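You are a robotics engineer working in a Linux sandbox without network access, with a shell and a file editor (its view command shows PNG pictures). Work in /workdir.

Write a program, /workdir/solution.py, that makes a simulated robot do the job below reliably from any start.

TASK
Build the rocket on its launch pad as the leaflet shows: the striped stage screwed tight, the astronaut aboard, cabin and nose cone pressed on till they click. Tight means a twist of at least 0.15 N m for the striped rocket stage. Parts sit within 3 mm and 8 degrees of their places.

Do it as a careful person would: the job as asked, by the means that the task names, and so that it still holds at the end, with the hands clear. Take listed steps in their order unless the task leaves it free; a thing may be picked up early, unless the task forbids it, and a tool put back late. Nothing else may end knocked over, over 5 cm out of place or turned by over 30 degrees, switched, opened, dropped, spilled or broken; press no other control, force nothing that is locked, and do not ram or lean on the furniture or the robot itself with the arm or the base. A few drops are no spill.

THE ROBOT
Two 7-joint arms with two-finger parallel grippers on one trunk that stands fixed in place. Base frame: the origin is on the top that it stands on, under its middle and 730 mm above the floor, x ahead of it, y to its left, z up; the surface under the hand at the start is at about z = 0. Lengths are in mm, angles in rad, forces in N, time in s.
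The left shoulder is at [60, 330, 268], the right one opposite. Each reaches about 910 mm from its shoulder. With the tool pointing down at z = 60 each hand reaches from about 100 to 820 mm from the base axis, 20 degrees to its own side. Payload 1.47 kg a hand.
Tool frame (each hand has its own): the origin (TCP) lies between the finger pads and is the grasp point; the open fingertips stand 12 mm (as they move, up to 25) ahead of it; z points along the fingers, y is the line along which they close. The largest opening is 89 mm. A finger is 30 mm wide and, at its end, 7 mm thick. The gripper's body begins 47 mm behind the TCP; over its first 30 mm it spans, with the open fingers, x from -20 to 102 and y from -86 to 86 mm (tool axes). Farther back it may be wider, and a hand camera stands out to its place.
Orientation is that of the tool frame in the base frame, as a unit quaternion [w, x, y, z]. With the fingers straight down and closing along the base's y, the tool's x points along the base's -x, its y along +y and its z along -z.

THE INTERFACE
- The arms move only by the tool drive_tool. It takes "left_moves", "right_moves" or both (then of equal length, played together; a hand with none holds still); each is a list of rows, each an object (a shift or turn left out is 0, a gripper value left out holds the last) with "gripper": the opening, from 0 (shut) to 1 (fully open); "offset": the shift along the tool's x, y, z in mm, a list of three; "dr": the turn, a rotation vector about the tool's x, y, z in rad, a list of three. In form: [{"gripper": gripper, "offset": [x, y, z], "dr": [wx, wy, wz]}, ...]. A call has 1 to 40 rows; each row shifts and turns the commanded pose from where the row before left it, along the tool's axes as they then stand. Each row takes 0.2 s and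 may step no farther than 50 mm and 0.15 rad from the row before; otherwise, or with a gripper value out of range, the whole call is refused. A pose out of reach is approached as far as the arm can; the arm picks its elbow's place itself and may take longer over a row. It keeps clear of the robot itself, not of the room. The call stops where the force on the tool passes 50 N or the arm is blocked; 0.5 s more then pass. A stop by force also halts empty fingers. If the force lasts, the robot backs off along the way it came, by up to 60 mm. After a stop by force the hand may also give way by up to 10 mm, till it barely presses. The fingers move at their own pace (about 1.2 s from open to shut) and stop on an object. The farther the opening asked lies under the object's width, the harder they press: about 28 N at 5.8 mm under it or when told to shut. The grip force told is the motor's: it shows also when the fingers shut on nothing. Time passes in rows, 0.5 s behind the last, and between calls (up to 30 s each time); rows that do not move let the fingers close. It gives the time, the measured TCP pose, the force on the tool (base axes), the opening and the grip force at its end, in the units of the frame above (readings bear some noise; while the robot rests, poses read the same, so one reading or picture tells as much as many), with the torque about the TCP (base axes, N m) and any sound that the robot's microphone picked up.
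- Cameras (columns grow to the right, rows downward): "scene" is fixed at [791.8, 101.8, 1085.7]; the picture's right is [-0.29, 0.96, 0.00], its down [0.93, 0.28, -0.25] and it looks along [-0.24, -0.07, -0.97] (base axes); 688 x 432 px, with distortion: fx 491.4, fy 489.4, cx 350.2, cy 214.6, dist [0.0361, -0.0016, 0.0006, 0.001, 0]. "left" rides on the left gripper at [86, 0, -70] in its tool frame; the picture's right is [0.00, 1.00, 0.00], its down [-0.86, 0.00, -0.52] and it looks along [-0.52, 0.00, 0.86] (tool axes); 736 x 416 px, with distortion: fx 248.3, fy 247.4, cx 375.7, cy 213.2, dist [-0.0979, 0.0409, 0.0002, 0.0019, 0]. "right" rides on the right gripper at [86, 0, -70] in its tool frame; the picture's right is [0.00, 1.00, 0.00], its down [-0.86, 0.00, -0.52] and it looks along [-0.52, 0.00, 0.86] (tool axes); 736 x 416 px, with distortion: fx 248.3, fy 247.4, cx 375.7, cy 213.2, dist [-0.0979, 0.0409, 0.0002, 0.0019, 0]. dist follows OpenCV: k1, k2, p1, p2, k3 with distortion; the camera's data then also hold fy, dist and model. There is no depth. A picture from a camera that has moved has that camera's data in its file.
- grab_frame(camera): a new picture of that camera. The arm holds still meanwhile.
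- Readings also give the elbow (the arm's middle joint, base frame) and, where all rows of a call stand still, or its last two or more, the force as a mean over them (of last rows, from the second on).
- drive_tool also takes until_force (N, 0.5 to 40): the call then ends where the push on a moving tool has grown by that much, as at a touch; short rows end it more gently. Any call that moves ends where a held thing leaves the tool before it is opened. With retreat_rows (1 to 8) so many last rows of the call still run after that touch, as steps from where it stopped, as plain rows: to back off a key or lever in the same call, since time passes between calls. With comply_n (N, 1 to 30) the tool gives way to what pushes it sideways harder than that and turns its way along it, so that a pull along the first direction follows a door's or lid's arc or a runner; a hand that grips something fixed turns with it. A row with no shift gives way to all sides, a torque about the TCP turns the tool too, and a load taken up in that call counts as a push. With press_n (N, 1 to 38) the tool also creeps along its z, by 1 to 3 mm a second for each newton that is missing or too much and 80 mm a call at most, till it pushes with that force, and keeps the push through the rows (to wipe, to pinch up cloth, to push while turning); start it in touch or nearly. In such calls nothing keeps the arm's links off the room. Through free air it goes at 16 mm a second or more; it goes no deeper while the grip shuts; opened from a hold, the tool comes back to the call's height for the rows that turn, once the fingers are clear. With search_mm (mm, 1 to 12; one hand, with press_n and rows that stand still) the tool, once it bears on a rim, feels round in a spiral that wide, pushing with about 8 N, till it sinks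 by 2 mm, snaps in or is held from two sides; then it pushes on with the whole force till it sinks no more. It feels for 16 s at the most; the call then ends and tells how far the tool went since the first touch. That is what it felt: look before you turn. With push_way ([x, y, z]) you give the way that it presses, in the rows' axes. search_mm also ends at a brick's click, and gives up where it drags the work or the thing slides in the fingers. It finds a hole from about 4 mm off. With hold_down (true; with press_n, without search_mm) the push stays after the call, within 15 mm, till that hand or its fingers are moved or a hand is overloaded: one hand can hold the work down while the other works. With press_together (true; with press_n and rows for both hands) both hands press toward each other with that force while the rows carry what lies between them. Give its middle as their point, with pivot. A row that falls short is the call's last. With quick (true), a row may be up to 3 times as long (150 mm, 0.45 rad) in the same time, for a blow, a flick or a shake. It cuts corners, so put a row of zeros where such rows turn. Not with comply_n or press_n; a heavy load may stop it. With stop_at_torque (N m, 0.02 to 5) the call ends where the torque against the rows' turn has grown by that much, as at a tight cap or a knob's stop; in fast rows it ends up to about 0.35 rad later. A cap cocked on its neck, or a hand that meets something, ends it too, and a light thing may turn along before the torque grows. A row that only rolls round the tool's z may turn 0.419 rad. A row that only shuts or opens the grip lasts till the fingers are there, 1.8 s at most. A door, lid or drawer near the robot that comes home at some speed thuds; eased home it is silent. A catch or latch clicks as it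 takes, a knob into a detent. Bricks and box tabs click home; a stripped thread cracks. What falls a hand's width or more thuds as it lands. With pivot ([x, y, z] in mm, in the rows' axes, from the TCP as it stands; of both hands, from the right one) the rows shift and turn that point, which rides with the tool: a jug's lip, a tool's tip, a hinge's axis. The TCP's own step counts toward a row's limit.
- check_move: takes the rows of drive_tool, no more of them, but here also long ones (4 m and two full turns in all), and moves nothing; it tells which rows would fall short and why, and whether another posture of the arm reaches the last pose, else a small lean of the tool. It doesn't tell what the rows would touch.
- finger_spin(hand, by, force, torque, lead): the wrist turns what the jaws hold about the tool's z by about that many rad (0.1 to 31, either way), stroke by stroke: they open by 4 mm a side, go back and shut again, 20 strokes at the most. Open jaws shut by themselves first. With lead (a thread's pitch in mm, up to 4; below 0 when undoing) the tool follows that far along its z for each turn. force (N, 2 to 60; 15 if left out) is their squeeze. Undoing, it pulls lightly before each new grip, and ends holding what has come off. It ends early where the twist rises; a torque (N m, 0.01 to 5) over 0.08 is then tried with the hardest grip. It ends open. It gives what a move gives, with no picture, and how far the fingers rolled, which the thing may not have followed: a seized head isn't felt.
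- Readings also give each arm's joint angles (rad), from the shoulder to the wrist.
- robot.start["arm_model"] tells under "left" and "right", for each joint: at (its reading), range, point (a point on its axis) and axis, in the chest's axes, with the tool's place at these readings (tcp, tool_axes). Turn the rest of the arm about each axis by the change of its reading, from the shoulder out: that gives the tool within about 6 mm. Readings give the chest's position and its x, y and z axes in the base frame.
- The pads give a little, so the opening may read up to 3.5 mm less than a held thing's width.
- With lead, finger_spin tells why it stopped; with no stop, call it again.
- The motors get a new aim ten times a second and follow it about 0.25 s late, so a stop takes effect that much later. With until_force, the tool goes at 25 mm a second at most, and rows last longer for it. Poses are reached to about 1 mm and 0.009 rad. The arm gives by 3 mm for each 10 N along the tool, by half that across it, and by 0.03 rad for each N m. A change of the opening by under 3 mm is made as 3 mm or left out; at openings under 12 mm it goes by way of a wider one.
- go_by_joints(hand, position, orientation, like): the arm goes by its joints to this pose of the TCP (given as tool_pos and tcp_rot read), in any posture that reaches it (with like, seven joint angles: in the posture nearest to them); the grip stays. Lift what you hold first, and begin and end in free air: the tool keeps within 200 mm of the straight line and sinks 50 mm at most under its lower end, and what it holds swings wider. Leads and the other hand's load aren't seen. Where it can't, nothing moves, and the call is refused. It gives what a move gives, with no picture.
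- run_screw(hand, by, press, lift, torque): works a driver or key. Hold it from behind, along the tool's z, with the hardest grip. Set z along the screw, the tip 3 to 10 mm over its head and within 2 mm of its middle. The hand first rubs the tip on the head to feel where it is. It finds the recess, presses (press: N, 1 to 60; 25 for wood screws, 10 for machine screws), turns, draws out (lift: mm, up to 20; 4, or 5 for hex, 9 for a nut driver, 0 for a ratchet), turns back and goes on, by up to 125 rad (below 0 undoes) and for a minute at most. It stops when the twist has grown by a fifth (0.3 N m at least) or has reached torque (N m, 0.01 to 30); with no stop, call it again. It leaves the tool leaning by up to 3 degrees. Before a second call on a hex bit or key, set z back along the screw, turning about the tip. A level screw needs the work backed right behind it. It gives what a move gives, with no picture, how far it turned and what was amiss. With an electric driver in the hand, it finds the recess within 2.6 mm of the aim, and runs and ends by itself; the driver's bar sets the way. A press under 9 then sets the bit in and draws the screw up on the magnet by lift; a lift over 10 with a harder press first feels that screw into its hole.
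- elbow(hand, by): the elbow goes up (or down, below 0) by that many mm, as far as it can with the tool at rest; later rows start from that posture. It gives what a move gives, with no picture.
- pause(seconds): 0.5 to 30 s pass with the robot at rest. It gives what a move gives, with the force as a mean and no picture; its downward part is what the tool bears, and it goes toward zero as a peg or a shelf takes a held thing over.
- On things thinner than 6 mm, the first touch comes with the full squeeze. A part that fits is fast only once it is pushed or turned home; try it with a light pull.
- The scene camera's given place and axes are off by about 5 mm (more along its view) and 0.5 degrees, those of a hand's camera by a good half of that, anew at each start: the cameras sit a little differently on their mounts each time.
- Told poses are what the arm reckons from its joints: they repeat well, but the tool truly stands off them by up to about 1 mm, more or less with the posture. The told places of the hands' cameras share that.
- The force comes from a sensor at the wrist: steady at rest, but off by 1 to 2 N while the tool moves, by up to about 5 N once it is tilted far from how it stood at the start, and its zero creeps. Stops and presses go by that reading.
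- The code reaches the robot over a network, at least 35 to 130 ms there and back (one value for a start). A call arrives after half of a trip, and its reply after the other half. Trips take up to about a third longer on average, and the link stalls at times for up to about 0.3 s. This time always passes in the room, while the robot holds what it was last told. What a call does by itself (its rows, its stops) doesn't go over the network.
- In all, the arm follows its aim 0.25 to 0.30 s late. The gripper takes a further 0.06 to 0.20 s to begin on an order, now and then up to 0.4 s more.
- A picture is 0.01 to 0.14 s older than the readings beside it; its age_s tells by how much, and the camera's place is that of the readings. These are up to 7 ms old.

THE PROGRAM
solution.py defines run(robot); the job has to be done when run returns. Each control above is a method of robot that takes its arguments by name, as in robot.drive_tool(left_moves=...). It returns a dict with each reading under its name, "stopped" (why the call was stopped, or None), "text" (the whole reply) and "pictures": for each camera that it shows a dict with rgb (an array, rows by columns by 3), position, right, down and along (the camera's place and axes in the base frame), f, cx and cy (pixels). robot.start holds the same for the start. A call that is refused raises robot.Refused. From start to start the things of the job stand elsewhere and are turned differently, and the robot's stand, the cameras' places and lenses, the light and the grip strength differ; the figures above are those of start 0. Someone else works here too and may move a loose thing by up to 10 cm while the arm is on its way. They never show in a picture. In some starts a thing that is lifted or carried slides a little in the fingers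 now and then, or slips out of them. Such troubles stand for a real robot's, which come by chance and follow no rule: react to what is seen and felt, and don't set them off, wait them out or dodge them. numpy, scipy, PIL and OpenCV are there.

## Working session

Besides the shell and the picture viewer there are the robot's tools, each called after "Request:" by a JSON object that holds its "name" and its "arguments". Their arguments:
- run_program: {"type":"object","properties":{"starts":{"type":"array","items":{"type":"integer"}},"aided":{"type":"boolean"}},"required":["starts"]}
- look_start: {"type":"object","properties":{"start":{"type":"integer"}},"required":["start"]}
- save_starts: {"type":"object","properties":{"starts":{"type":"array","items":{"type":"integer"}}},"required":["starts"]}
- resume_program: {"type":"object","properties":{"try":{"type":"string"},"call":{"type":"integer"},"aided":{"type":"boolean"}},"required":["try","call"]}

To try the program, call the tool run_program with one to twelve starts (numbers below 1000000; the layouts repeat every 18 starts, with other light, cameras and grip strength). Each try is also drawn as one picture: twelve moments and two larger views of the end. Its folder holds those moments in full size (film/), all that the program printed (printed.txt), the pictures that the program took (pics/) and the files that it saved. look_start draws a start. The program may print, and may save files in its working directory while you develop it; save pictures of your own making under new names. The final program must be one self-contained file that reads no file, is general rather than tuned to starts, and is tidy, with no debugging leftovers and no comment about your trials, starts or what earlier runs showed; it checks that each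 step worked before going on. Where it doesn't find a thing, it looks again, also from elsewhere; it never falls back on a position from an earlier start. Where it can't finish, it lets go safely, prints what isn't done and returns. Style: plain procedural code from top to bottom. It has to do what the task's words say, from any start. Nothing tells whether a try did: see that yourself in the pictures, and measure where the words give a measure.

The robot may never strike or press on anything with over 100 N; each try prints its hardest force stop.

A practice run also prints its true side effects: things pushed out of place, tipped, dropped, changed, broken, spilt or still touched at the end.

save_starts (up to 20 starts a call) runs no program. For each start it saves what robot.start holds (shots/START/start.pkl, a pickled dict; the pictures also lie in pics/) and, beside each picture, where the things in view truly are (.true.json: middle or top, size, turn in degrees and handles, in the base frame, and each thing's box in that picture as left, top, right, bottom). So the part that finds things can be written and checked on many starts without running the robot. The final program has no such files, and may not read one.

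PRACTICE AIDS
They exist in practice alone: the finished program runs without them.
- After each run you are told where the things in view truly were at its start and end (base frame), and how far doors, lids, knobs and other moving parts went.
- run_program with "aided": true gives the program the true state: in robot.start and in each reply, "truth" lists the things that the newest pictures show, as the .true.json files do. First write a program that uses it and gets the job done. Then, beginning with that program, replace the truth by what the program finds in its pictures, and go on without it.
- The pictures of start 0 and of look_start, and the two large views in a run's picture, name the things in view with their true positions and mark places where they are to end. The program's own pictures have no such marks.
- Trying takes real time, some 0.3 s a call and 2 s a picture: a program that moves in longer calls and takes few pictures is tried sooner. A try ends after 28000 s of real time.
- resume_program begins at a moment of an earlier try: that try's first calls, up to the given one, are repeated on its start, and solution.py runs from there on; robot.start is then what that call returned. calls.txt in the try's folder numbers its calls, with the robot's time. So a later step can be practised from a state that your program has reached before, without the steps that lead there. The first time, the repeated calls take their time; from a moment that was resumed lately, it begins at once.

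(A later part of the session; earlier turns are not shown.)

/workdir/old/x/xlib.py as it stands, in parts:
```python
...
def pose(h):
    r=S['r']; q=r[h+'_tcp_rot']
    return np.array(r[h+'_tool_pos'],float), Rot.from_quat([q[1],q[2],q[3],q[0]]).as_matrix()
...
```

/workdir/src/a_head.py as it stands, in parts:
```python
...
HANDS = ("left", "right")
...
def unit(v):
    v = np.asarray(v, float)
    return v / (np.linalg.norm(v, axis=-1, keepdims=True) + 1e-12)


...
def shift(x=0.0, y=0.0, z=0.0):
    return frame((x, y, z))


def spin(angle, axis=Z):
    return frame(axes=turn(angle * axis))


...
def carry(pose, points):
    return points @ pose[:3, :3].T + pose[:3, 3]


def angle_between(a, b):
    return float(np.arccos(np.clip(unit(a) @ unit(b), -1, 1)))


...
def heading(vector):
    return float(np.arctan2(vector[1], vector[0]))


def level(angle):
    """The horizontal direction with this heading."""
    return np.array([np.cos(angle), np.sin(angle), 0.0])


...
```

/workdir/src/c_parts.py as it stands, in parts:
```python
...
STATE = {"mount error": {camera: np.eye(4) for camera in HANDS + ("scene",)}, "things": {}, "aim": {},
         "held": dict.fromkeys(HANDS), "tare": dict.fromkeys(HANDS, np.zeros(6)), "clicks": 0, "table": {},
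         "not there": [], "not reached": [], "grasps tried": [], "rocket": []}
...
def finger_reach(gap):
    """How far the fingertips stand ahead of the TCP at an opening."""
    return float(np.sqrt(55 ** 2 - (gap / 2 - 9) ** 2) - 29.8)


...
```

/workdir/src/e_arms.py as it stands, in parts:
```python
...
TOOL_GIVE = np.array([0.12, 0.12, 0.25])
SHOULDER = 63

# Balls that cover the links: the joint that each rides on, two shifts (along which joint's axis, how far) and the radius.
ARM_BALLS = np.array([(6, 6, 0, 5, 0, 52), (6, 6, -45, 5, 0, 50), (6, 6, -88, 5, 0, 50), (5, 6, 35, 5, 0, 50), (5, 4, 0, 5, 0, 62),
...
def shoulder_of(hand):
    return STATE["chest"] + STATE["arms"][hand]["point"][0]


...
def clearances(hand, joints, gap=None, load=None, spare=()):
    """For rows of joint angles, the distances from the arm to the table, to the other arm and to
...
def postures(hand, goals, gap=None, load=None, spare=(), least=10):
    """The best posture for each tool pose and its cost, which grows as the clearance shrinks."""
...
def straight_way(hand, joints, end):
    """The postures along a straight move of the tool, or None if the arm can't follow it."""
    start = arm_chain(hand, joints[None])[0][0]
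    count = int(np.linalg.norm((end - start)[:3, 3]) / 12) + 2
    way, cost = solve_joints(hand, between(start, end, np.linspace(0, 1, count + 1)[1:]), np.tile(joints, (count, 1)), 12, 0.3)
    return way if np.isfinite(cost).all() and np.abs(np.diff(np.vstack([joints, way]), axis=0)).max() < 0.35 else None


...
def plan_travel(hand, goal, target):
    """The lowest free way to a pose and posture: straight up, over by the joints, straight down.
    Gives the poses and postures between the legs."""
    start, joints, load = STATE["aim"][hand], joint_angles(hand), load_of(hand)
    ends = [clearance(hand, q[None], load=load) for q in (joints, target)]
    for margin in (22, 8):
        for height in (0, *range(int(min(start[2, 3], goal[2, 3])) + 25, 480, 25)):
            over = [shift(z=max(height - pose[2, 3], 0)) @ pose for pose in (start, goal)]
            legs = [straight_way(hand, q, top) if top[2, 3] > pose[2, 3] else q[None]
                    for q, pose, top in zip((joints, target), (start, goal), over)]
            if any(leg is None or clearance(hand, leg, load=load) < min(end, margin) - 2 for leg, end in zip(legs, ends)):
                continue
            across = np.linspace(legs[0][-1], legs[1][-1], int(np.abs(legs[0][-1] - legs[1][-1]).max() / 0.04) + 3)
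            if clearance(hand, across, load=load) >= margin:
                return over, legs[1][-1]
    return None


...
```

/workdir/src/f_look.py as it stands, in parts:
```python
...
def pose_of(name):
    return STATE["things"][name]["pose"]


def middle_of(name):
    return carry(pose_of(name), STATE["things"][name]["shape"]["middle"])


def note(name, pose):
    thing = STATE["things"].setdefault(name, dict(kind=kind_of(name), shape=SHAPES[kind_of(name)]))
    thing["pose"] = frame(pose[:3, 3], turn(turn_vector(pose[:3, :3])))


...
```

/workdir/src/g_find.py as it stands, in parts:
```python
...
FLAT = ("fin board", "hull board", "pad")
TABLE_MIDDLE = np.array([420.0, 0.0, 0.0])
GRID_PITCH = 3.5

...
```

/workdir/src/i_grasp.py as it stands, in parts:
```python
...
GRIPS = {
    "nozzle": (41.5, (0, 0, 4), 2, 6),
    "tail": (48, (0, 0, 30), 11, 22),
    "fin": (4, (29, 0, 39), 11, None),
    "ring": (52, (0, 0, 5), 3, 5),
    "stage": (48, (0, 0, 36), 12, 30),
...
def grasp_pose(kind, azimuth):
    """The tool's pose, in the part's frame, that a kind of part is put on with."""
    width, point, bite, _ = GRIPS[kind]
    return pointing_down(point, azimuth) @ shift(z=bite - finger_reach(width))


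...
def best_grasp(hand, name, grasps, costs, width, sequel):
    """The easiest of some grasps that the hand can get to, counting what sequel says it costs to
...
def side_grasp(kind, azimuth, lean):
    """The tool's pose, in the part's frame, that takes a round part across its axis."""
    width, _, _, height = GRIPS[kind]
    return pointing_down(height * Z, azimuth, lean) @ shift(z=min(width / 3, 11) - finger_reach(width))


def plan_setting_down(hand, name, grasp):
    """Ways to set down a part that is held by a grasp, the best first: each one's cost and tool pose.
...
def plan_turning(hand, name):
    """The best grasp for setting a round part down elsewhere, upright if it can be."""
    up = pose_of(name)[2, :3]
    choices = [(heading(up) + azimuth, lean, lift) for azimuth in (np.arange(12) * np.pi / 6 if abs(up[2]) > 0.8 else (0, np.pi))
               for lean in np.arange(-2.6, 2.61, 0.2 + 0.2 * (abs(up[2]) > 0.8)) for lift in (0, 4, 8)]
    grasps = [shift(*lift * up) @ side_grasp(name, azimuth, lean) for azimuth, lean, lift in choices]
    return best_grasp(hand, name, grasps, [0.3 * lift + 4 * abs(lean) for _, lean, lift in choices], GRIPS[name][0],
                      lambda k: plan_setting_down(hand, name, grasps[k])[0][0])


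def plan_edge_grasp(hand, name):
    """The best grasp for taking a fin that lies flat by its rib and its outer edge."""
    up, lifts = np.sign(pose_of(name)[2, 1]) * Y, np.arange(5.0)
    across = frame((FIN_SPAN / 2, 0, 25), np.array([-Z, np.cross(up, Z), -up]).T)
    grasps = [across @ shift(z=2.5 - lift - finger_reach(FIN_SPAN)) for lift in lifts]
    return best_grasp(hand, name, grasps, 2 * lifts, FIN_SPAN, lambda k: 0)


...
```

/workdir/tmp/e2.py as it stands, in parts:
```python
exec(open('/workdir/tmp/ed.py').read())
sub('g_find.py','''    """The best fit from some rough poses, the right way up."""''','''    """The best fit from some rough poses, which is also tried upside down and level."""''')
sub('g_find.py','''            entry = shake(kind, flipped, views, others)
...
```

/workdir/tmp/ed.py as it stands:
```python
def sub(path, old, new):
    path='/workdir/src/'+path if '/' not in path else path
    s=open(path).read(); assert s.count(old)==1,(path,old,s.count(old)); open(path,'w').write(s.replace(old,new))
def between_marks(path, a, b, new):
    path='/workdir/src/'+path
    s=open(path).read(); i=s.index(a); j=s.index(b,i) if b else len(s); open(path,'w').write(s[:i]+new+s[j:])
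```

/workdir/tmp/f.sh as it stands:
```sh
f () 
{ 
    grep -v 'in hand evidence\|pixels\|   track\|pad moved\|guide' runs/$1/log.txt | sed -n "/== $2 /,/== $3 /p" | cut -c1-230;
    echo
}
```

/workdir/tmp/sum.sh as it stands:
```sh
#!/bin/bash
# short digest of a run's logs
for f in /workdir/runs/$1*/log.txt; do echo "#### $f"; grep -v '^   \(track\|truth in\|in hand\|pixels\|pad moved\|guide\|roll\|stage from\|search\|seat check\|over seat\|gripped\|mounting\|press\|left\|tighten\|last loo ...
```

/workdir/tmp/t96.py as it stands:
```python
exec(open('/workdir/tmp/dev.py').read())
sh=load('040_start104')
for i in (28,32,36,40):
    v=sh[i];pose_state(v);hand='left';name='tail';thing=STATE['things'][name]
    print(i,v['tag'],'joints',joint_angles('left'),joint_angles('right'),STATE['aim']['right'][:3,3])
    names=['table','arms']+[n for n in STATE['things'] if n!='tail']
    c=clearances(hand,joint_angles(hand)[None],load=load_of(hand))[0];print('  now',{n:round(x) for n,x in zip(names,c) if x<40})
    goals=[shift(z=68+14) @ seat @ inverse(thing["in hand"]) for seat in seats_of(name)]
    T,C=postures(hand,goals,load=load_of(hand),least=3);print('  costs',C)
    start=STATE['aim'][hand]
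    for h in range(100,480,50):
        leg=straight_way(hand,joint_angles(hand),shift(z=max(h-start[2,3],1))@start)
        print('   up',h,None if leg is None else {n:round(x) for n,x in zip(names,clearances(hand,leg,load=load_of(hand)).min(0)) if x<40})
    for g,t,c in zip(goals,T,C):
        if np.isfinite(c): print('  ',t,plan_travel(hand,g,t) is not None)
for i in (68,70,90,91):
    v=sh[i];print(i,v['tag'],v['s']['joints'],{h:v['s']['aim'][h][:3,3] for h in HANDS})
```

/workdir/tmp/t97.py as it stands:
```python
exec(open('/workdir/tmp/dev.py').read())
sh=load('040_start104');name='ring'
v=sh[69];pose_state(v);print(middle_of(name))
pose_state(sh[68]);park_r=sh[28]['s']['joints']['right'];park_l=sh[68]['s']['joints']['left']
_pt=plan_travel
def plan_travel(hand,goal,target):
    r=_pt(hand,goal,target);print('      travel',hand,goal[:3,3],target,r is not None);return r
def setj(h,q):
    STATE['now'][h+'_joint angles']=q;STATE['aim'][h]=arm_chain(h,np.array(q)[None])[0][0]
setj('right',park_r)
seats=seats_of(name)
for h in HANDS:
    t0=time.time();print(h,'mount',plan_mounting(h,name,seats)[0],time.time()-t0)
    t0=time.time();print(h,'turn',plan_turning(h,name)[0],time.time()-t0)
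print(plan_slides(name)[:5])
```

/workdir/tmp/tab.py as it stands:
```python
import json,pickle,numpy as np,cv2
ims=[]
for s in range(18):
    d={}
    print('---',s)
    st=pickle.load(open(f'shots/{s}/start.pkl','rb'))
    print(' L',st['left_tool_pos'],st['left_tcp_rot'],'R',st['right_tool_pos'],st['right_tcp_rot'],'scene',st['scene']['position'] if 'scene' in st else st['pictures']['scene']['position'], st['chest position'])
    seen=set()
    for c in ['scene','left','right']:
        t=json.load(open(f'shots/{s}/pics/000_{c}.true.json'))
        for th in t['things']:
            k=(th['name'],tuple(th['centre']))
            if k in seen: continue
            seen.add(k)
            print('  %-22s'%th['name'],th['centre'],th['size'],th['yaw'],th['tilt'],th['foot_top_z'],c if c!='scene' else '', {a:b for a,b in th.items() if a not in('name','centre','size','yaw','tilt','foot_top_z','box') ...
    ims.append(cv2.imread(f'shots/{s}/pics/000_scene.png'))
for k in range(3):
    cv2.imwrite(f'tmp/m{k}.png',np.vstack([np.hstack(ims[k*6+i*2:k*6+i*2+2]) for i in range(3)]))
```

```bash
cd /workdir; export OMP_NUM_THREADS=1; cat > tmp/t98.py <<'E'
s=open('/workdir/tmp/t97.py').read();exec(s[:s.index("seats=seats_of")])
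names=['table','arms']+[n for n in STATE['things'] if n!='ring']
for pr in (park_r,sh[90]['s']['joints']['right']):
  setj('right',pr)
  for h in HANDS:
    G=[pose_of(name)@grasp_pose(name,a) for a in np.arange(8)*np.pi/4]
    T,C=postures(h,G,68,spare=[name],least=-1000)
    for t,c in zip(T,C):
        print(h,t,'inf' if np.isinf(c) else {n:round(x) for n,x in zip(names,clearances(h,t[None],68,spare=[name])[0]) if x<8})
print(shoulder_of('right'),STATE['arms']['right']['range'])
E
python3 tmp/t98.py; python3 tmp/tab.py 2>/dev/null | cut -c1-250 | sed -n '1,20p'
```

```text
[ 185.15 -262.09   17.81]
left [ 1.37  0.69  0.    1.64 -0.03  0.82 -1.49] {'arms': -26, 'stand': -36, 'hull board': 4, 'leaflet': -2}
left [ 1.37  0.69  0.    1.64 -0.03  0.82 -0.71] {'arms': -26, 'stand': -15, 'hull board': 4, 'leaflet': -2}
left [ 1.37  0.69  0.    1.64 -0.03  0.82  0.08] {'arms': -26, 'stand': -12, 'hull board': 5, 'leaflet': -2}
left [ 1.37  0.69  0.    1.64 -0.03  0.82  0.86] {'arms': -26, 'stand': -4, 'hull board': 5, 'leaflet': -2}
left [ 1.37  0.69  0.    1.64 -0.03  0.82  1.65] {'arms': -26, 'stand': 8, 'hull board': 4, 'leaflet': -2}
left [ 1.37  0.69  0.    1.64 -0.03  0.82  2.44] {'arms': -26, 'stand': 8, 'hull board': 4, 'leaflet': -2}
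left [ 2.19  1.17 -1.2   1.56  1.12  1.23  2.62] {'arms': -61, 'stand': -41, 'hull board': 5, 'leaflet': -1}
left [ 1.37  0.69  0.    1.64 -0.03  0.82 -2.28] {'arms': -26, 'stand': -4, 'hull board': 5, 'leaflet': -2}
right [0. 0. 0. 0. 0. 0. 0.] inf
right [0. 0. 0. 0. 0. 0. 0.] inf
right [0. 0. 0. 0. 0. 0. 0.] inf
right [0. 0. 0. 0. 0. 0. 0.] inf
right [0. 0. 0. 0. 0. 0. 0.] inf
right [0. 0. 0. 0. 0. 0. 0.] inf
right [0. 0. 0. 0. 0. 0. 0.] inf
right [0. 0. 0. 0. 0. 0. 0.] inf
left [ 1.37  0.69  0.    1.64 -0.03  0.82 -1.49] {'arms': -26, 'stand': -36, 'hull board': 4, 'leaflet': -2}
left [ 1.37  0.69  0.    1.64 -0.03  0.82 -0.71] {'arms': -26, 'stand': -15, 'hull board': 4, 'leaflet': -2}
left [ 1.37  0.69  0.    1.64 -0.03  0.82  0.08] {'arms': -26, 'stand': -12, 'hull board': 5, 'leaflet': -2}
left [ 1.37  0.69  0.    1.64 -0.03  0.82  0.86] {'arms': -26, 'stand': -4, 'hull board': 5, 'leaflet': -2}
left [ 1.37  0.69  0.    1.64 -0.03  0.82  1.65] {'arms': -26, 'stand': 8, 'hull board': 4, 'leaflet': -2}
left [ 1.37  0.69  0.    1.64 -0.03  0.82  2.44] {'arms': -26, 'stand': 8, 'hull board': 4, 'leaflet': -2}
left [ 2.19  1.17 -1.2   1.56  1.12  1.23  2.62] {'arms': -61, 'stand': -41, 'hull board': 5, 'leaflet': -1}
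left [ 1.37  0.69  0.    1.64 -0.03  0.82 -2.28] {'arms': -26, 'stand': -4, 'hull board': 5, 'leaflet': -2}
right [0. 0. 0. 0. 0. 0. 0.] inf
right [0. 0. 0. 0. 0. 0. 0.] inf
right [0. 0. 0. 0. 0. 0. 0.] inf
right [0. 0. 0. 0. 0. 0. 0.] inf
right [0. 0. 0. 0. 0. 0. 0.] inf
right [0. 0. 0. 0. 0. 0. 0.] inf
right [0. 0. 0. 0. 0. 0. 0.] inf
right [0. 0. 0. 0. 0. 0. 0.] inf
[  59.9 -329.9  268.1] [[-3.05433, 3.05433], [-2.02458, 2.05949], [-3.05433, 3.05433], [-0.05236, 3.15905], [-3.05433, 3.05433], [-1.65806, 3.10669], [-3.05433, 3.05433]]
--- 0
 L [368.0, 133.2, 325.8] [0.0, 0.0, 1.0, 0.0] R [349.6, -176.2, 332.5] [0.0, 0.0, 1.0, 0.0] scene [ 791.8  101.8 1085.7] [-0.0, -0.0, 268.0]
  launch pad             [457.0, 16.0, 52.0] [136.0, 136.0, 104.0] 115.0 0 [0.0, 104.0]  
  rocket nozzle          [441.0, -149.0, 12.0] [42.0, 40.0, 24.0] -55.0 0 [0.0, 24.0]  
  slotted tail section   [431.0, -313.0, 34.0] [48.0, 48.0, 44.0] -164.0 0 [12.0, 56.0]  
  locking ring           [534.0, -254.0, 17.0] [52.0, 49.0, 10.0] 102.0 0 [12.0, 22.0]  
  rocket fin             [587.0, 275.0, 43.0] [45.0, 9.0, 60.0] 85.0 2 [12.0, 73.0]  
  rocket fin             [537.0, 279.0, 43.0] [45.0, 9.0, 60.0] 85.0 2 [12.0, 73.0]  
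  rocket fin             [488.0, 283.0, 43.0] [45.0, 9.0, 60.0] 85.0 2 [12.0, 73.0]  
  rocket fin             [438.0, 287.0, 43.0] [45.0, 9.0, 60.0] 85.0 2 [12.0, 73.0]  
  astronaut figure       [451.0, 170.0, 23.0] [18.0, 18.0, 46.0] -25.0 0 [0.0, 46.0]  
  striped rocket stage   [647.0, -34.0, 29.0] [48.0, 48.0, 57.0] 164.0 0 [0.0, 57.0]  
  rocket cabin           [592.0, 122.0, 20.0] [48.0, 48.0, 40.0] 91.0 0 [0.0, 40.0]  
  nose cone              [398.0, 404.0, 31.0] [55.0, 55.0, 69.0] -147.0 115 [-12.0, 74.0]  
  toy rocket leaflet     [174.0, 6.0, 133.0] [420.0, 193.0, 265.0] 89.0 0 [0.0, 265.0]  
  hull board             [491.0, -296.0, 6.0] [240.0, 280.0, 12.0] 88.0 0 [0.0, 12.0]  
  fin board              [527.0, 341.0, 17.0] [240.0, 280.0, 34.0] 85.0 0 [0.0, 34.0]  
--- 1
 L [383.9, 78.6, 289.5] [0.0, 0.0, 1.0, 0.0] R [490.7, -349.9, 275.3] [0.0, 0.0, 1.0, 0.0] scene [ 796.1  109.1 1041.5] [0.0, -0.1, 268.0]
  launch pad             [413.0, -106.0, 52.0] [136.0, 136.0, 104.0] 90.0 0 [0.0, 104.0]  
```

```bash
cd /workdir; export OMP_NUM_THREADS=1; cat > tmp/t99.py <<'E'
s=open('/workdir/tmp/t97.py').read();exec(s[:s.index("seats=seats_of")])
names=['table','arms']+[n for n in STATE['things'] if n!='ring']
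h='right';az=heading(middle_of(name)-shoulder_of(h));print(middle_of(name),az)
note(name,shift(*pose_of(name)[:3,3]))
for lean in (0.2,0.3,0.4,0.5,0.6,0.8):
  for a,sg in ((az,1),(az,-1),(az+np.pi,1),(az+np.pi,-1)):
    G=[pose_of(name)@shift(z=l)@side_grasp(name,a,sg*lean) for l in (4,8)]
    T,C=postures(h,G,68,spare=[name],least=-1000)
    for l,t,c in zip((4,8),T,C):
        if np.isfinite(c): print(lean*sg,round(a,2),l,t,{n:round(x) for n,x in zip(names,clearances(h,t[None],68,spare=[name])[0]) if x<8},'appr',straight_way(h,t,G[l==8]@shift(z=-45)) is not None)
E
python3 tmp/t99.py
```

```text
[ 185.15 -262.09   17.81]
[ 182.6  -261.78   16.86] 0.506779722785616
0.4 0.51 4 [ 1.46 -0.68 -1.2   2.98 -0.73  1.07 -2.59] {'arms': 1, 'stand': -3, 'hull board': -4} appr True
0.4 0.51 8 [ 1.46 -0.72 -1.2   2.98 -0.75  1.11 -2.58] {'arms': -1, 'stand': -3, 'hull board': 0} appr True
-0.4 3.65 4 [ 1.46 -0.68 -1.2   2.98 -0.73  1.07  0.55] {'hull board': -4} appr True
-0.4 3.65 8 [ 1.46 -0.72 -1.2   2.98 -0.75  1.11  0.56] {'hull board': 0} appr True
0.5 0.51 4 [ 1.55 -0.48 -1.2   2.92 -0.52  1.03 -2.73] {'stand': 5, 'hull board': -4} appr True
0.5 0.51 8 [ 1.54 -0.51 -1.2   2.91 -0.54  1.06 -2.71] {'stand': 5, 'hull board': 0} appr True
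-0.5 3.65 4 [ 0.51 -0.22  0.    2.94 -0.    0.92 -0.  ] {'hull board': -4} appr True
-0.5 3.65 8 [ 0.51 -0.24  0.    2.94 -0.    0.94 -0.  ] {'hull board': 0} appr True
0.6 0.51 8 [-0.61 -0.29  1.2   2.85  0.3   1.04  2.89] {'hull board': -1} appr True
-0.6 3.65 4 [ 0.51 -0.1   0.    2.86 -0.    0.99 -0.  ] {'table': 7, 'hull board': -5} appr True
-0.6 3.65 8 [ 0.51 -0.12  0.    2.86 -0.    1.01 -0.  ] {'hull board': -1} appr True
0.8 0.51 4 [ 1.79  0.37 -1.2   2.68  0.33  1.19  2.84] {'table': 6, 'hull board': -6} appr True
0.8 0.51 8 [ 1.77  0.31 -1.2   2.68  0.28  1.19  2.88] {'hull board': -2} appr True
-0.8 3.65 4 [ 0.51  0.12  0.    2.69 -0.    1.14 -0.  ] {'table': -6, 'hull board': -18} appr True
-0.8 3.65 8 [ 0.51  0.1   0.    2.69 -0.    1.15 -0.  ] {'table': -2, 'hull board': -14} appr True
```

```bash
cd /workdir; export OMP_NUM_THREADS=1; python3 - <<'E'
exec(open('tmp/ed.py').read())
sub('e_arms.py','''    """The lowest free way to a pose and posture: straight up, over by the joints, straight down.
    Gives the poses and postures between the legs."""''','''    """The lowest free way to a pose and posture: straight up, over by the joints, straight down. In a cramped
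    place the upright legs slant toward the table's middle. Gives the poses and postures between the legs."""''')
sub('e_arms.py','''    for margin in (22, 8):
        for height in (0, *range(int(min(start[2, 3], goal[2, 3])) + 25, 480, 25)):
            over = [shift(z=max(height - pose[2, 3], 0)) @ pose for pose in (start, goal)]
''','''    for margin, slant in ((22, 0), (8, 0), (8, 0.002)):
        ways = [Z + slant * (TABLE_MIDDLE - pose[:3, 3]) * [1, 1, 0] for pose in (start, goal)]
        for height in (0, *range(int(min(start[2, 3], goal[2, 3])) + 25, 480, 25)):
            over = [shift(*max(height - pose[2, 3], 0) * way) @ pose for pose, way in zip((start, goal), ways)]
''')
sub('g_find.py','''TABLE_MIDDLE = np.array([420.0, 0.0, 0.0])
''','')
sub('e_arms.py','''SHOULDER = 63
''','''SHOULDER = 63
TABLE_MIDDLE = np.array([420.0, 0.0, 0.0])
''')
sub('i_grasp.py','''    choices = [(heading(up) + azimuth, lean, lift) for azimuth in (np.arange(12) * np.pi / 6 if abs(up[2]) > 0.8 else (0, np.pi))
               for lean in np.arange(-2.6, 2.61, 0.2 + 0.2 * (abs(up[2]) > 0.8)) for lift in (0, 4, 8)]
    grasps = [shift(*lift * up) @ side_grasp(name, azimuth, lean) for azimuth, lean, lift in choices]
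    return best_grasp(hand, name, grasps, [0.3 * lift + 4 * abs(lean) for _, lean, lift in choices], GRIPS[name][0],
                      lambda k: plan_setting_down(hand, name, grasps[k])[0][0])
''','''    choices = [(heading(up) + azimuth, lean, *offset) for azimuth in (np.arange(12) * np.pi / 6 if abs(up[2]) > 0.8 else (0, np.pi))
               for lean in np.arange(-2.6, 2.61, 0.2) for offset in ((0, 0), (4, 0), (8, 0), (6, 7 * np.sign(lean)))]
    grasps = [shift(*lift * up) @ side_grasp(name, azimuth, lean) @ shift(aside) for azimuth, lean, lift, aside in choices]
    return best_grasp(hand, name, grasps, [0.3 * (lift + abs(aside)) + 4 * abs(lean) for _, lean, lift, aside in choices],
                      GRIPS[name][0], lambda k: plan_setting_down(hand, name, grasps[k])[0][0])
''')
E
python3 tmp/t96.py | grep -E 'look_in|True|False'; cat >> tmp/t97.py <<'E'
for lean in (0.4,-0.4,0.6):
  for lift,aside in ((0,0),(4,0),(8,0),(6,7*np.sign(lean)),(6,-7*np.sign(lean))):
    g=shift(z=lift)@side_grasp('ring',0,lean)@shift(aside);c=carry(g,np.array([[-15,0,finger_reach(52)],[15,0,finger_reach(52)]]))
    print(lean,lift,aside,c[:,[0,2]].round(1).tolist(),'tip height at the tangent',np.interp(0,np.sort(c[:,0]),c[np.argsort(c[:,0]),2]).round(1))
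E
python3 tmp/t97.py
```

```text
28 look_in_hand:tail joints [ 0.82  0.18  0.68  2.31 -0.18  0.7   0.39] [-0.28 -0.4  -0.01  2.   -0.    1.54  0.02] [ 400.3 -429.9  380.4]
   [ 0.66 -0.11  0.    2.37  0.    0.88 -2.47] True
   [ 0.66 -0.11  0.    2.37  0.    0.88 -0.9 ] True
   [ 0.66 -0.11  0.    2.37  0.    0.88  0.67] True
   [ 0.66 -0.11  0.    2.37  0.    0.88  2.25] True
32 look_in_hand:tail joints [ 0.8   0.18  0.71  2.31 -0.18  0.71 -1.32] [-0.28 -0.4  -0.01  2.   -0.    1.55  0.02] [ 400.1 -429.6  380.7]
   [ 0.66 -0.11  0.    2.37  0.    0.88  2.1 ] True
   [ 0.66 -0.11  0.    2.37  0.    0.88 -2.61] True
   [ 0.66 -0.11  0.    2.37  0.    0.88 -1.04] True
   [ 0.66 -0.11  0.    2.37  0.    0.88  0.53] True
36 look_in_hand:tail joints [ 0.82  0.18  0.68  2.3  -0.18  0.71  1.89] [-0.28 -0.4  -0.01  2.   -0.    1.55  0.02] [ 400.1 -429.6  380.7]
   [ 0.66 -0.11  0.    2.37  0.    0.88 -0.97] True
   [ 0.66 -0.11  0.    2.37  0.    0.88  0.61] True
   [ 0.66 -0.11  0.    2.37  0.    0.88  2.18] True
   [ 0.66 -0.11  0.    2.37  0.    0.88 -2.54] True
40 look_in_hand:tail joints [ 0.81  0.18  0.7   2.31 -0.18  0.7  -2.62] [-0.27 -0.4  -0.01  2.   -0.01  1.54  0.02] [ 399.9 -429.9  380.2]
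   [ 0.66 -0.11  0.    2.37  0.    0.88  0.8 ] True
   [ 0.66 -0.11  0.    2.37  0.    0.88  2.37] True
   [ 0.66 -0.11  0.    2.37  0.    0.88 -2.34] True
   [ 0.66 -0.11  0.    2.37  0.    0.88 -0.77] True
[ 185.15 -262.09   17.81]
left mount inf 0.6411192417144775
left turn inf 5.0492775440216064
right mount inf 0.3833048343658447
      travel right [ 220.94 -293.77   50.39] [-1.06  0.5   0.7   2.5   0.12  1.37 -2.79] True
right turn 18.71585446227392 3.7143707275390625
[array([ 95.46, -95.46,   0.  ]), array([69.29, 28.7 ,  0.  ]), array([75.,  0.,  0.]), array([ 69.29, -28.7 ,   0.  ]), array([-51.66, 124.72,   0.  ])]
0.4 0 0 [[9.5, -11.0], [-18.1, 0.7]] tip height at the tangent -6.9
0.4 4 0 [[9.5, -7.0], [-18.1, 4.7]] tip height at the tangent -2.9
0.4 8 0 [[9.5, -3.0], [-18.1, 8.7]] tip height at the tangent 1.1
0.4 6 7.0 [[3.1, -2.2], [-24.5, 9.4]] tip height at the tangent -0.9
0.4 6 -7.0 [[16.0, -7.7], [-11.7, 4.0]] tip height at the tangent -0.9
-0.4 0 0 [[18.1, 0.7], [-9.5, -11.0]] tip height at the tangent -6.9
-0.4 4 0 [[18.1, 4.7], [-9.5, -7.0]] tip height at the tangent -2.9
-0.4 8 0 [[18.1, 8.7], [-9.5, -3.0]] tip height at the tangent 1.1
-0.4 6 -7.0 [[24.5, 9.4], [-3.1, -2.2]] tip height at the tangent -0.9
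-0.4 6 7.0 [[11.7, 4.0], [-16.0, -7.7]] tip height at the tangent -0.9
0.6 0 0 [[6.2, -12.5], [-18.6, 4.4]] tip height at the tangent -8.3
0.6 4 0 [[6.2, -8.5], [-18.6, 8.4]] tip height at the tangent -4.3
0.6 8 0 [[6.2, -4.5], [-18.6, 12.4]] tip height at the tangent -0.3
0.6 6 7.0 [[0.4, -2.6], [-24.4, 14.3]] tip height at the tangent -2.3
0.6 6 -7.0 [[11.9, -10.5], [-12.8, 6.4]] tip height at the tangent -2.3
```

```bash
cd /workdir; export OMP_NUM_THREADS=1; python3 - <<'E'
exec(open('tmp/ed.py').read())
between_marks('i_grasp.py','''    choices = [(heading(up) + azimuth, lean, *offset)''','''def plan_edge_grasp''','''    choices = [(heading(up) + azimuth, lean, lift) for azimuth in (np.arange(12) * np.pi / 6 if abs(up[2]) > 0.8 else (0, np.pi))
               for lean in np.arange(-2.6, 2.61, 0.2) for lift in (0, 4, 8)]
    grasps = [shift(*lift * up) @ side_grasp(name, azimuth, lean) for azimuth, lean, lift in choices]
    return best_grasp(hand, name, grasps, [0.3 * lift + 4 * abs(lean) for _, lean, lift in choices], GRIPS[name][0],
                      lambda k: plan_setting_down(hand, name, grasps[k])[0][0])


''')
sub('i_grasp.py','"ring": (52, (0, 0, 5), 3, 5)','"ring": (52, (0, 0, 5), 3, 10.5)')
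E
cat > tmp/t100.py <<'E'
s=open('/workdir/tmp/t97.py').read();exec(s[:s.index("seats=seats_of")].replace("print('      travel',hand,goal[:3,3],target,r is not None);",""))
rng=np.random.default_rng(1);P=pose_of(name)
for k in range(5):
    note(name,shift(*P[:3,3]+[*rng.normal(0,3,2),0])@spin(0.01,level(rng.uniform(0,6.3))))
    for h in HANDS:
        r=plan_turning(h,name)
        if np.isfinite(r[0]):
            g=r[1];c=carry(g,np.array([[-15,0,finger_reach(52)],[15,0,finger_reach(52)]]));u=c[:,:2]@unit(g[:2,0]);o=np.argsort(u)
            print(h,round(r[0],1),'lean',angle_between(g[:3,2],-Z).round(2),'corners',c[:,2].round(1),'tip at tangent',np.interp(0,u[o],c[o,2]).round(1),r[3])
        else: print(h,'inf')
E
python3 tmp/t100.py
```

```text
[ 185.15 -262.09   17.81]Traceback (most recent call last):
  File "/workdir/tmp/t100.py", line 9, in <module>
    print(h,round(r[0],1),'lean',angle_between(g[:3,2],-Z).round(2),'corners',c[:,2].round(1),'tip at tangent',np.interp(0,u[o],c[o,2]).round(1),r[3])
                                 ^^^^^^^^^^^^^^^^^^^^^^^^^^^^^^^
AttributeError: 'float' object has no attribute 'round'
```

```bash
cd /workdir; export OMP_NUM_THREADS=1; sed -i 's/angle_between(g\[:3,2\],-Z).round(2)/round(angle_between(g[:3,2],-Z),2)/' tmp/t100.py; python3 tmp/t100.py
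```

```text
[ 185.15 -262.09   17.81]
left 7.9 lean 0.2 corners [10.7  4.7] tip at tangent 7.3 68
right 10.8 lean 0.6 corners [17.9  1. ] tip at tangent 5.1 68
left 7.6 lean 0.2 corners [10.7  4.7] tip at tangent 7.3 68
right 10.7 lean 0.6 corners [17.9  1. ] tip at tangent 5.1 68
left 7.8 lean 0.2 corners [10.7  4.7] tip at tangent 7.3 68
right 10.8 lean 0.6 corners [17.9  1. ] tip at tangent 5.2 68
left 8.0 lean 0.2 corners [10.7  4.7] tip at tangent 7.3 68
right 10.8 lean 0.6 corners [17.9  1. ] tip at tangent 5.1 68
left 8.0 lean 0.2 corners [10.7  4.7] tip at tangent 7.3 68
right 10.7 lean 0.6 corners [17.9  1. ] tip at tangent 5.1 68
```

```bash
cd /workdir; export OMP_NUM_THREADS=1; sed -i 's/\[0.3 \* lift + 4 \* abs(lean)/[0.5 * lift + 4 * abs(lean)/' src/i_grasp.py; python3 tmp/t100.py; bash tmp/sum.sh 040 170 | grep -v furniture | awk '/####/{p=($0!~/104/)} p' | grep -v 'pad shares\|leaflet at\|pad at' | head -150
```

```text
[ 185.15 -262.09   17.81]
left 9.5 lean 0.2 corners [10.7  4.7] tip at tangent 7.3 68
right 12.4 lean 0.6 corners [17.9  1. ] tip at tangent 5.1 68
left 9.2 lean 0.2 corners [10.7  4.7] tip at tangent 7.3 68
right 12.3 lean 0.6 corners [17.9  1. ] tip at tangent 5.1 68
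left 9.4 lean 0.2 corners [10.7  4.7] tip at tangent 7.3 68
right 12.4 lean 0.6 corners [17.9  1. ] tip at tangent 5.2 68
left 9.6 lean 0.2 corners [10.7  4.7] tip at tangent 7.3 68
right 12.4 lean 0.6 corners [17.9  1. ] tip at tangent 5.1 68
left 9.6 lean 0.2 corners [10.7  4.7] tip at tangent 7.3 68
right 12.3 lean 0.6 corners [17.9  1. ] tip at tangent 5.1 68
#### /workdir/runs/040_start103/log.txt
[0 t117 c46][1 t118 c47]
   planned right 4.337516427499093
[2 t160 c72]
   planned right 1.012815234397506
[3 t207 c100]
   planned left 2.8984391308937445
[4 t254 c130]
   planned left 2.8519917925958946
[5 t296 c156]
   planned left 3.2529103856275157
[6 t342 c185]
   planned left 4.394984748683956
[7 t383 c211]
   planned right 7.632875891800635
   planned left inf
   planned right 7.623518815339322
[8 t434 c239]
   planned right inf
   planned left inf
   planned right 8.31557523064656
   set down lean 0.0 tool 32.0 [ 557.85 -361.93   66.1 ]
   planned right 0.5327126321021598
[9 t543 c295][10 t711 c391]
   planned left 1.4160109557031362
[11 t752 c417]
   . 774.0 drive_tool right  [444.4, -51.3, 180.9] F [1.4, 1.5, 23.9] gap 0.0 heard: snap
[12 t780 c435]
   planned left 1.0734515114790968
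[13 t831 c463]
   planned left 10.554674173877896
TRUTH slid nose [-0.7  0.4  4.4] dtilt 0.3
   set down lean 13.0 tool 46.0 [414.21 308.78  77.68]
   planned left 2.2553035989531125
[14 t923 c514]
   . 942.6 drive_tool right  [446.2, -53.6, 266.5] F [-1.2, 0.6, 19.2] gap 0.0 heard: snap
Not done: nothing
real 1874 cpu 230 MB 357 pictures 104 sim 951.6
#### /workdir/runs/040_start209/log.txt
[0 t119 c46][1 t120 c47]
   planned right inf
   planned left inf
   planned right 16.72212018132241
   set down lean 19.0 tool 38.0 [ 408.54 -398.83   57.12]
   planned right 4.675455483258483
[2 t213 c103]
   planned right 0.014947397464260671
[3 t260 c131]
   planned left 2.8290515074977267
[4 t300 c159]
   planned left 3.0685983682618385
[5 t345 c189]
   planned left 3.0978190071768275
[6 t386 c215]
   planned left 5.193496420621237
[7 t432 c243]
   planned right 3.7853287184419484
[8 t477 c270]
   planned right 0.600370391783731
[9 t510 c296][10 t675 c400]
   planned left 0.1549617616342747
[11 t717 c428]
   . 738.8 drive_tool right  [460.9, -52.4, 181.0] F [1.7, 0.1, 29.3] gap 0.0 heard: snap
[12 t745 c447]
   planned left inf
   planned right inf
   planned left 5.8083308681360455
   set down lean 0.0 tool 9.0 [412.83 307.92  59.34]
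   planned left 1.4421261334533504
[13 t843 c510]
   planned left 8.642814947345212
TRUTH slid nose [-0.4  0.3 -0.8] dtilt -6.2
   set down lean 12.0 tool 40.0 [409.6  300.09  76.07]
   planned left 2.218090587908293
[14 t923 c559]
   . 941.9 drive_tool right  [463.3, -55.0, 266.5] F [0.5, 0.6, 18.1] gap 0.0 heard: snap
Not done: nothing
real 1974 cpu 272 MB 357 pictures 109 sim 949.1
#### /workdir/runs/040_start210/log.txt
[0 t122 c46][1 t124 c47]
   planned right 4.674522909275685
[2 t164 c73]
   planned right 4.467199653134583
[3 t218 c104]
   planned left 2.9684500407332335
[4 t257 c131]
   planned left 3.167117611061675
[5 t299 c158]
   planned left 3.155719651570243
[6 t341 c184]
   planned left 4.64169144247134
[7 t386 c212]
   planned right 3.6351896297597577
[8 t435 c240]
   planned right 0.0032292996664786706
[9 t474 c268][10 t637 c363]
   planned left 19.00403536227048
   planned right inf
   planned left 10.83679048052304
[11 t687 c391]
   . 709.1 drive_tool right  [449.0, -32.0, 180.6] F [-0.3, 0.1, 20.3] gap 0.0 heard: snap
[12 t713 c406]
   planned left 2.8521866404911878
[13 t759 c432]
   planned left 15.328214934029777
   set down lean 25.0 tool 55.0 [593.81 357.24  79.98]
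   planned left 2.8361349014612003
[14 t867 c484]
   . 886.6 drive_tool right  [450.4, -33.8, 266.0] F [-0.4, 0.0, 23.8] gap 0.0 heard: snap
Not done: nothing
real 1848 cpu 227 MB 357 pictures 99 sim 895.6
#### /workdir/runs/040_start250/log.txt
[0 t114 c46]
   planned right 9.717176667549879
TRUTH moved striped rocket stage [467. -85.  29.] [467. -86.  64.] at 162.5 step pad
TRUTH moved striped rocket stage [467. -86.  64.] [ 421. -190.   70.] at 169.2 step pad
   set down lean 13.0 tool 46.0 [ 422.43 -188.54   70.67][1 t176 c69]
TRUTH moved striped rocket stage [ 421. -190.   70.] [ 425. -185.   41.] at 183.1 step nozzle
   planned right 3.3778986365629633
put_on nozzle: the nozzle is no longer where it was
   planned right 3.4363428397254205
[2 t240 c112]
   planned right 0.0976839226975472
[3 t286 c140]
   planned left 3.4413028910455585
[4 t327 c168]
   planned left 3.6013563144240806
[5 t370 c195]
   planned left 3.9452526995419674
[6 t411 c223]
   planned left 4.643974866021006
[7 t454 c250]
   planned left 39.65943943244114
   planned right 11.42929416343218
[8 t508 c280]
   planned right 0.002040324630122087
[9 t541 c306][10 t705 c404]
   planned left 0.19323548666989024
[11 t748 c432]
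   . 764.5 drive_tool left  [454.0, 6.1, 180.8] F [-0.7, 0.2, 25.8] gap 0.0 heard: snap
[12 t769 c448]
   planned left 2.074720792131716
[13 t820 c480]
   planned left 17.6903176728495
   set down lean 25.0 tool 55.0 [403.94 418.33  80.22]
   planned left 3.070420271350036
[14 t923 c529]
   . 937.9 drive_tool left  [451.0, 3.5, 266.5] F [-0.9, 0.9, 25.5] gap 0.0 heard: snap
Not done: nothing
real 2016 cpu 331 MB 357 pictures 109 sim 950.1
```

```bash
cd /workdir; export OMP_NUM_THREADS=1; sed -i 's/"ring": (52, (0, 0, 5), 3, 10.5)/"ring": (52, (0, 0, 5), 3, 11)/' src/i_grasp.py; python3 tmp/t100.py | head -5; source tmp/f.sh; f 040_start250 1 2; grep -h 'tighten' runs/040_start*/log.txt | wc -l; for s in 103 210 104 33 209 250; do grep 'tighten' runs/040_start$s/log.txt | tail -3 | cut -c1-110; done
```

```text
[ 185.15 -262.09   17.81]
left 9.3 lean 0.2 corners [11.2  5.2] tip at tangent 7.8 68
right 12.1 lean 0.6 corners [18.4  1.5] tip at tangent 5.6 68
left 8.9 lean 0.2 corners [7.2 1.2] tip at tangent 3.8 68
right 12.0 lean 0.6 corners [18.4  1.5] tip at tangent 5.6 68
== 1 put_on nozzle time 176.5 call 69 real 583 shots 24
TRUTH moved striped rocket stage [ 421. -190.   70.] [ 425. -185.   41.] at 183.1 step nozzle
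   search nozzle 2 130 0.74 at [ 542.8 -162.8   24.9] tilt 0 | truth off [-0.2  0.2  0.9] tilt 0 dyaw 0.0
   seat check [  76.85 -173.99    0.59] deg [-0.05 -0.1   8.12]
   planned right 3.3778986365629633
   last look, share 0.07 [ 0.   -0.01 -0.01] deg [-0. -0. -0.]
put_on nozzle: the nozzle is no longer where it was
   search nozzle 2 130 0.75 at [ 484.  -218.6   24.7] tilt 1 | truth off [-0.  -0.6  0.7] tilt 0 dyaw -0.0
   search nozzle 2 130 0.73 at [ 483.6 -218.5   24.7] tilt 0 | truth off [-0.4 -0.5  0.7] tilt 0 dyaw 0.0
   seat check [  14.13 -225.77    0.37] deg [-0.05 -0.1   0.91]
   planned right 3.4363428397254205
   last look, share 0.64 [-0.03 -0.05  0.02] deg [-0. -0. -0.]
   gripped nozzle 41.4 26.9
   truth in hand nozzle [ 0.8 -0.5  0.3] dtilt -0.2
   in hand [-0.08 -0.07 -1.34] deg [-0.1   0.27  0.03]
   truth in hand nozzle [0.3 0.1 1.5] dtilt 0.0
   in hand [-0.02 -0.    0.01] deg [-0.02 -0.01  0.05]
   left 26.6 [-0.11  0.39] [-0.4  -0.2  -0.1   0.03 -0.05  0.  ]
   over seat [0.52 0.52] [-0.01  0.44]
   seat check [ 0.   -0.   -0.01] deg [-0. -0. -0.]
== 2 put_on tail time 240.8 call 112 real 678 shots 35

36
   tighten 1.94 [-0.2  -1.4  19.8  -0.08  0.36  0.23] [445.  -50.9 138.7]
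   tighten 1.96 [-0.4  -1.3  19.8  -0.12  0.33  0.32] [445.  -50.9 138.7]
   tighten 1.99 [-0.1  -1.3  19.7  -0.19  0.32  0.38] [445.  -50.9 138.7]
   tighten 1.9 [-1.   -0.4  19.5  -0.19  0.27  0.23] [449.3 -31.4 137.4]
   tighten 1.92 [-1.1  -0.1  19.3  -0.23  0.27  0.25] [449.3 -31.4 137.4]
   tighten 1.95 [-1.1  -0.3  18.9  -0.19  0.27  0.3 ] [449.3 -31.4 137.4]
   tighten 1.9 [-1.3   0.6  21.1   0.23  0.47  0.24] [385.4  81.9 137.9]
   tighten 1.92 [-2.7  -0.3  20.9   0.    0.17  0.3 ] [385.4  81.9 137.9]
   tighten 1.94 [-2.8   1.6  21.2  -0.05  0.21  0.33] [385.4  81.8 137.9]
   tighten 1.87 [-2.5   1.4  21.6   0.14  0.28  0.24] [436.4  56.3 138.2]
   tighten 1.89 [-2.6   1.2  21.5   0.27  0.19  0.24] [436.4  56.3 138.2]
   tighten 1.92 [-2.6   1.4  21.5   0.2   0.18  0.33] [436.4  56.3 138.2]
   tighten 1.94 [-1.9  -1.7  20.3  -0.14  0.07  0.25] [460.8 -50.6 138.8]
   tighten 1.96 [-1.4  -1.8  20.   -0.02  0.27  0.29] [460.8 -50.6 138.8]
   tighten 1.98 [-1.6  -1.7  20.2  -0.17  0.1   0.32] [460.9 -50.6 138.8]
   tighten 1.97 [ 0.2  -0.6  19.2   0.38  0.24  0.21] [455.4   5.7 138.3]
   tighten 1.99 [-0.1  -0.5  19.3   0.38  0.17  0.24] [455.5   5.7 138.3]
   tighten 2.02 [-0.2   0.4  19.3   0.11  0.17  0.26] [455.4   5.7 138.3]
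```

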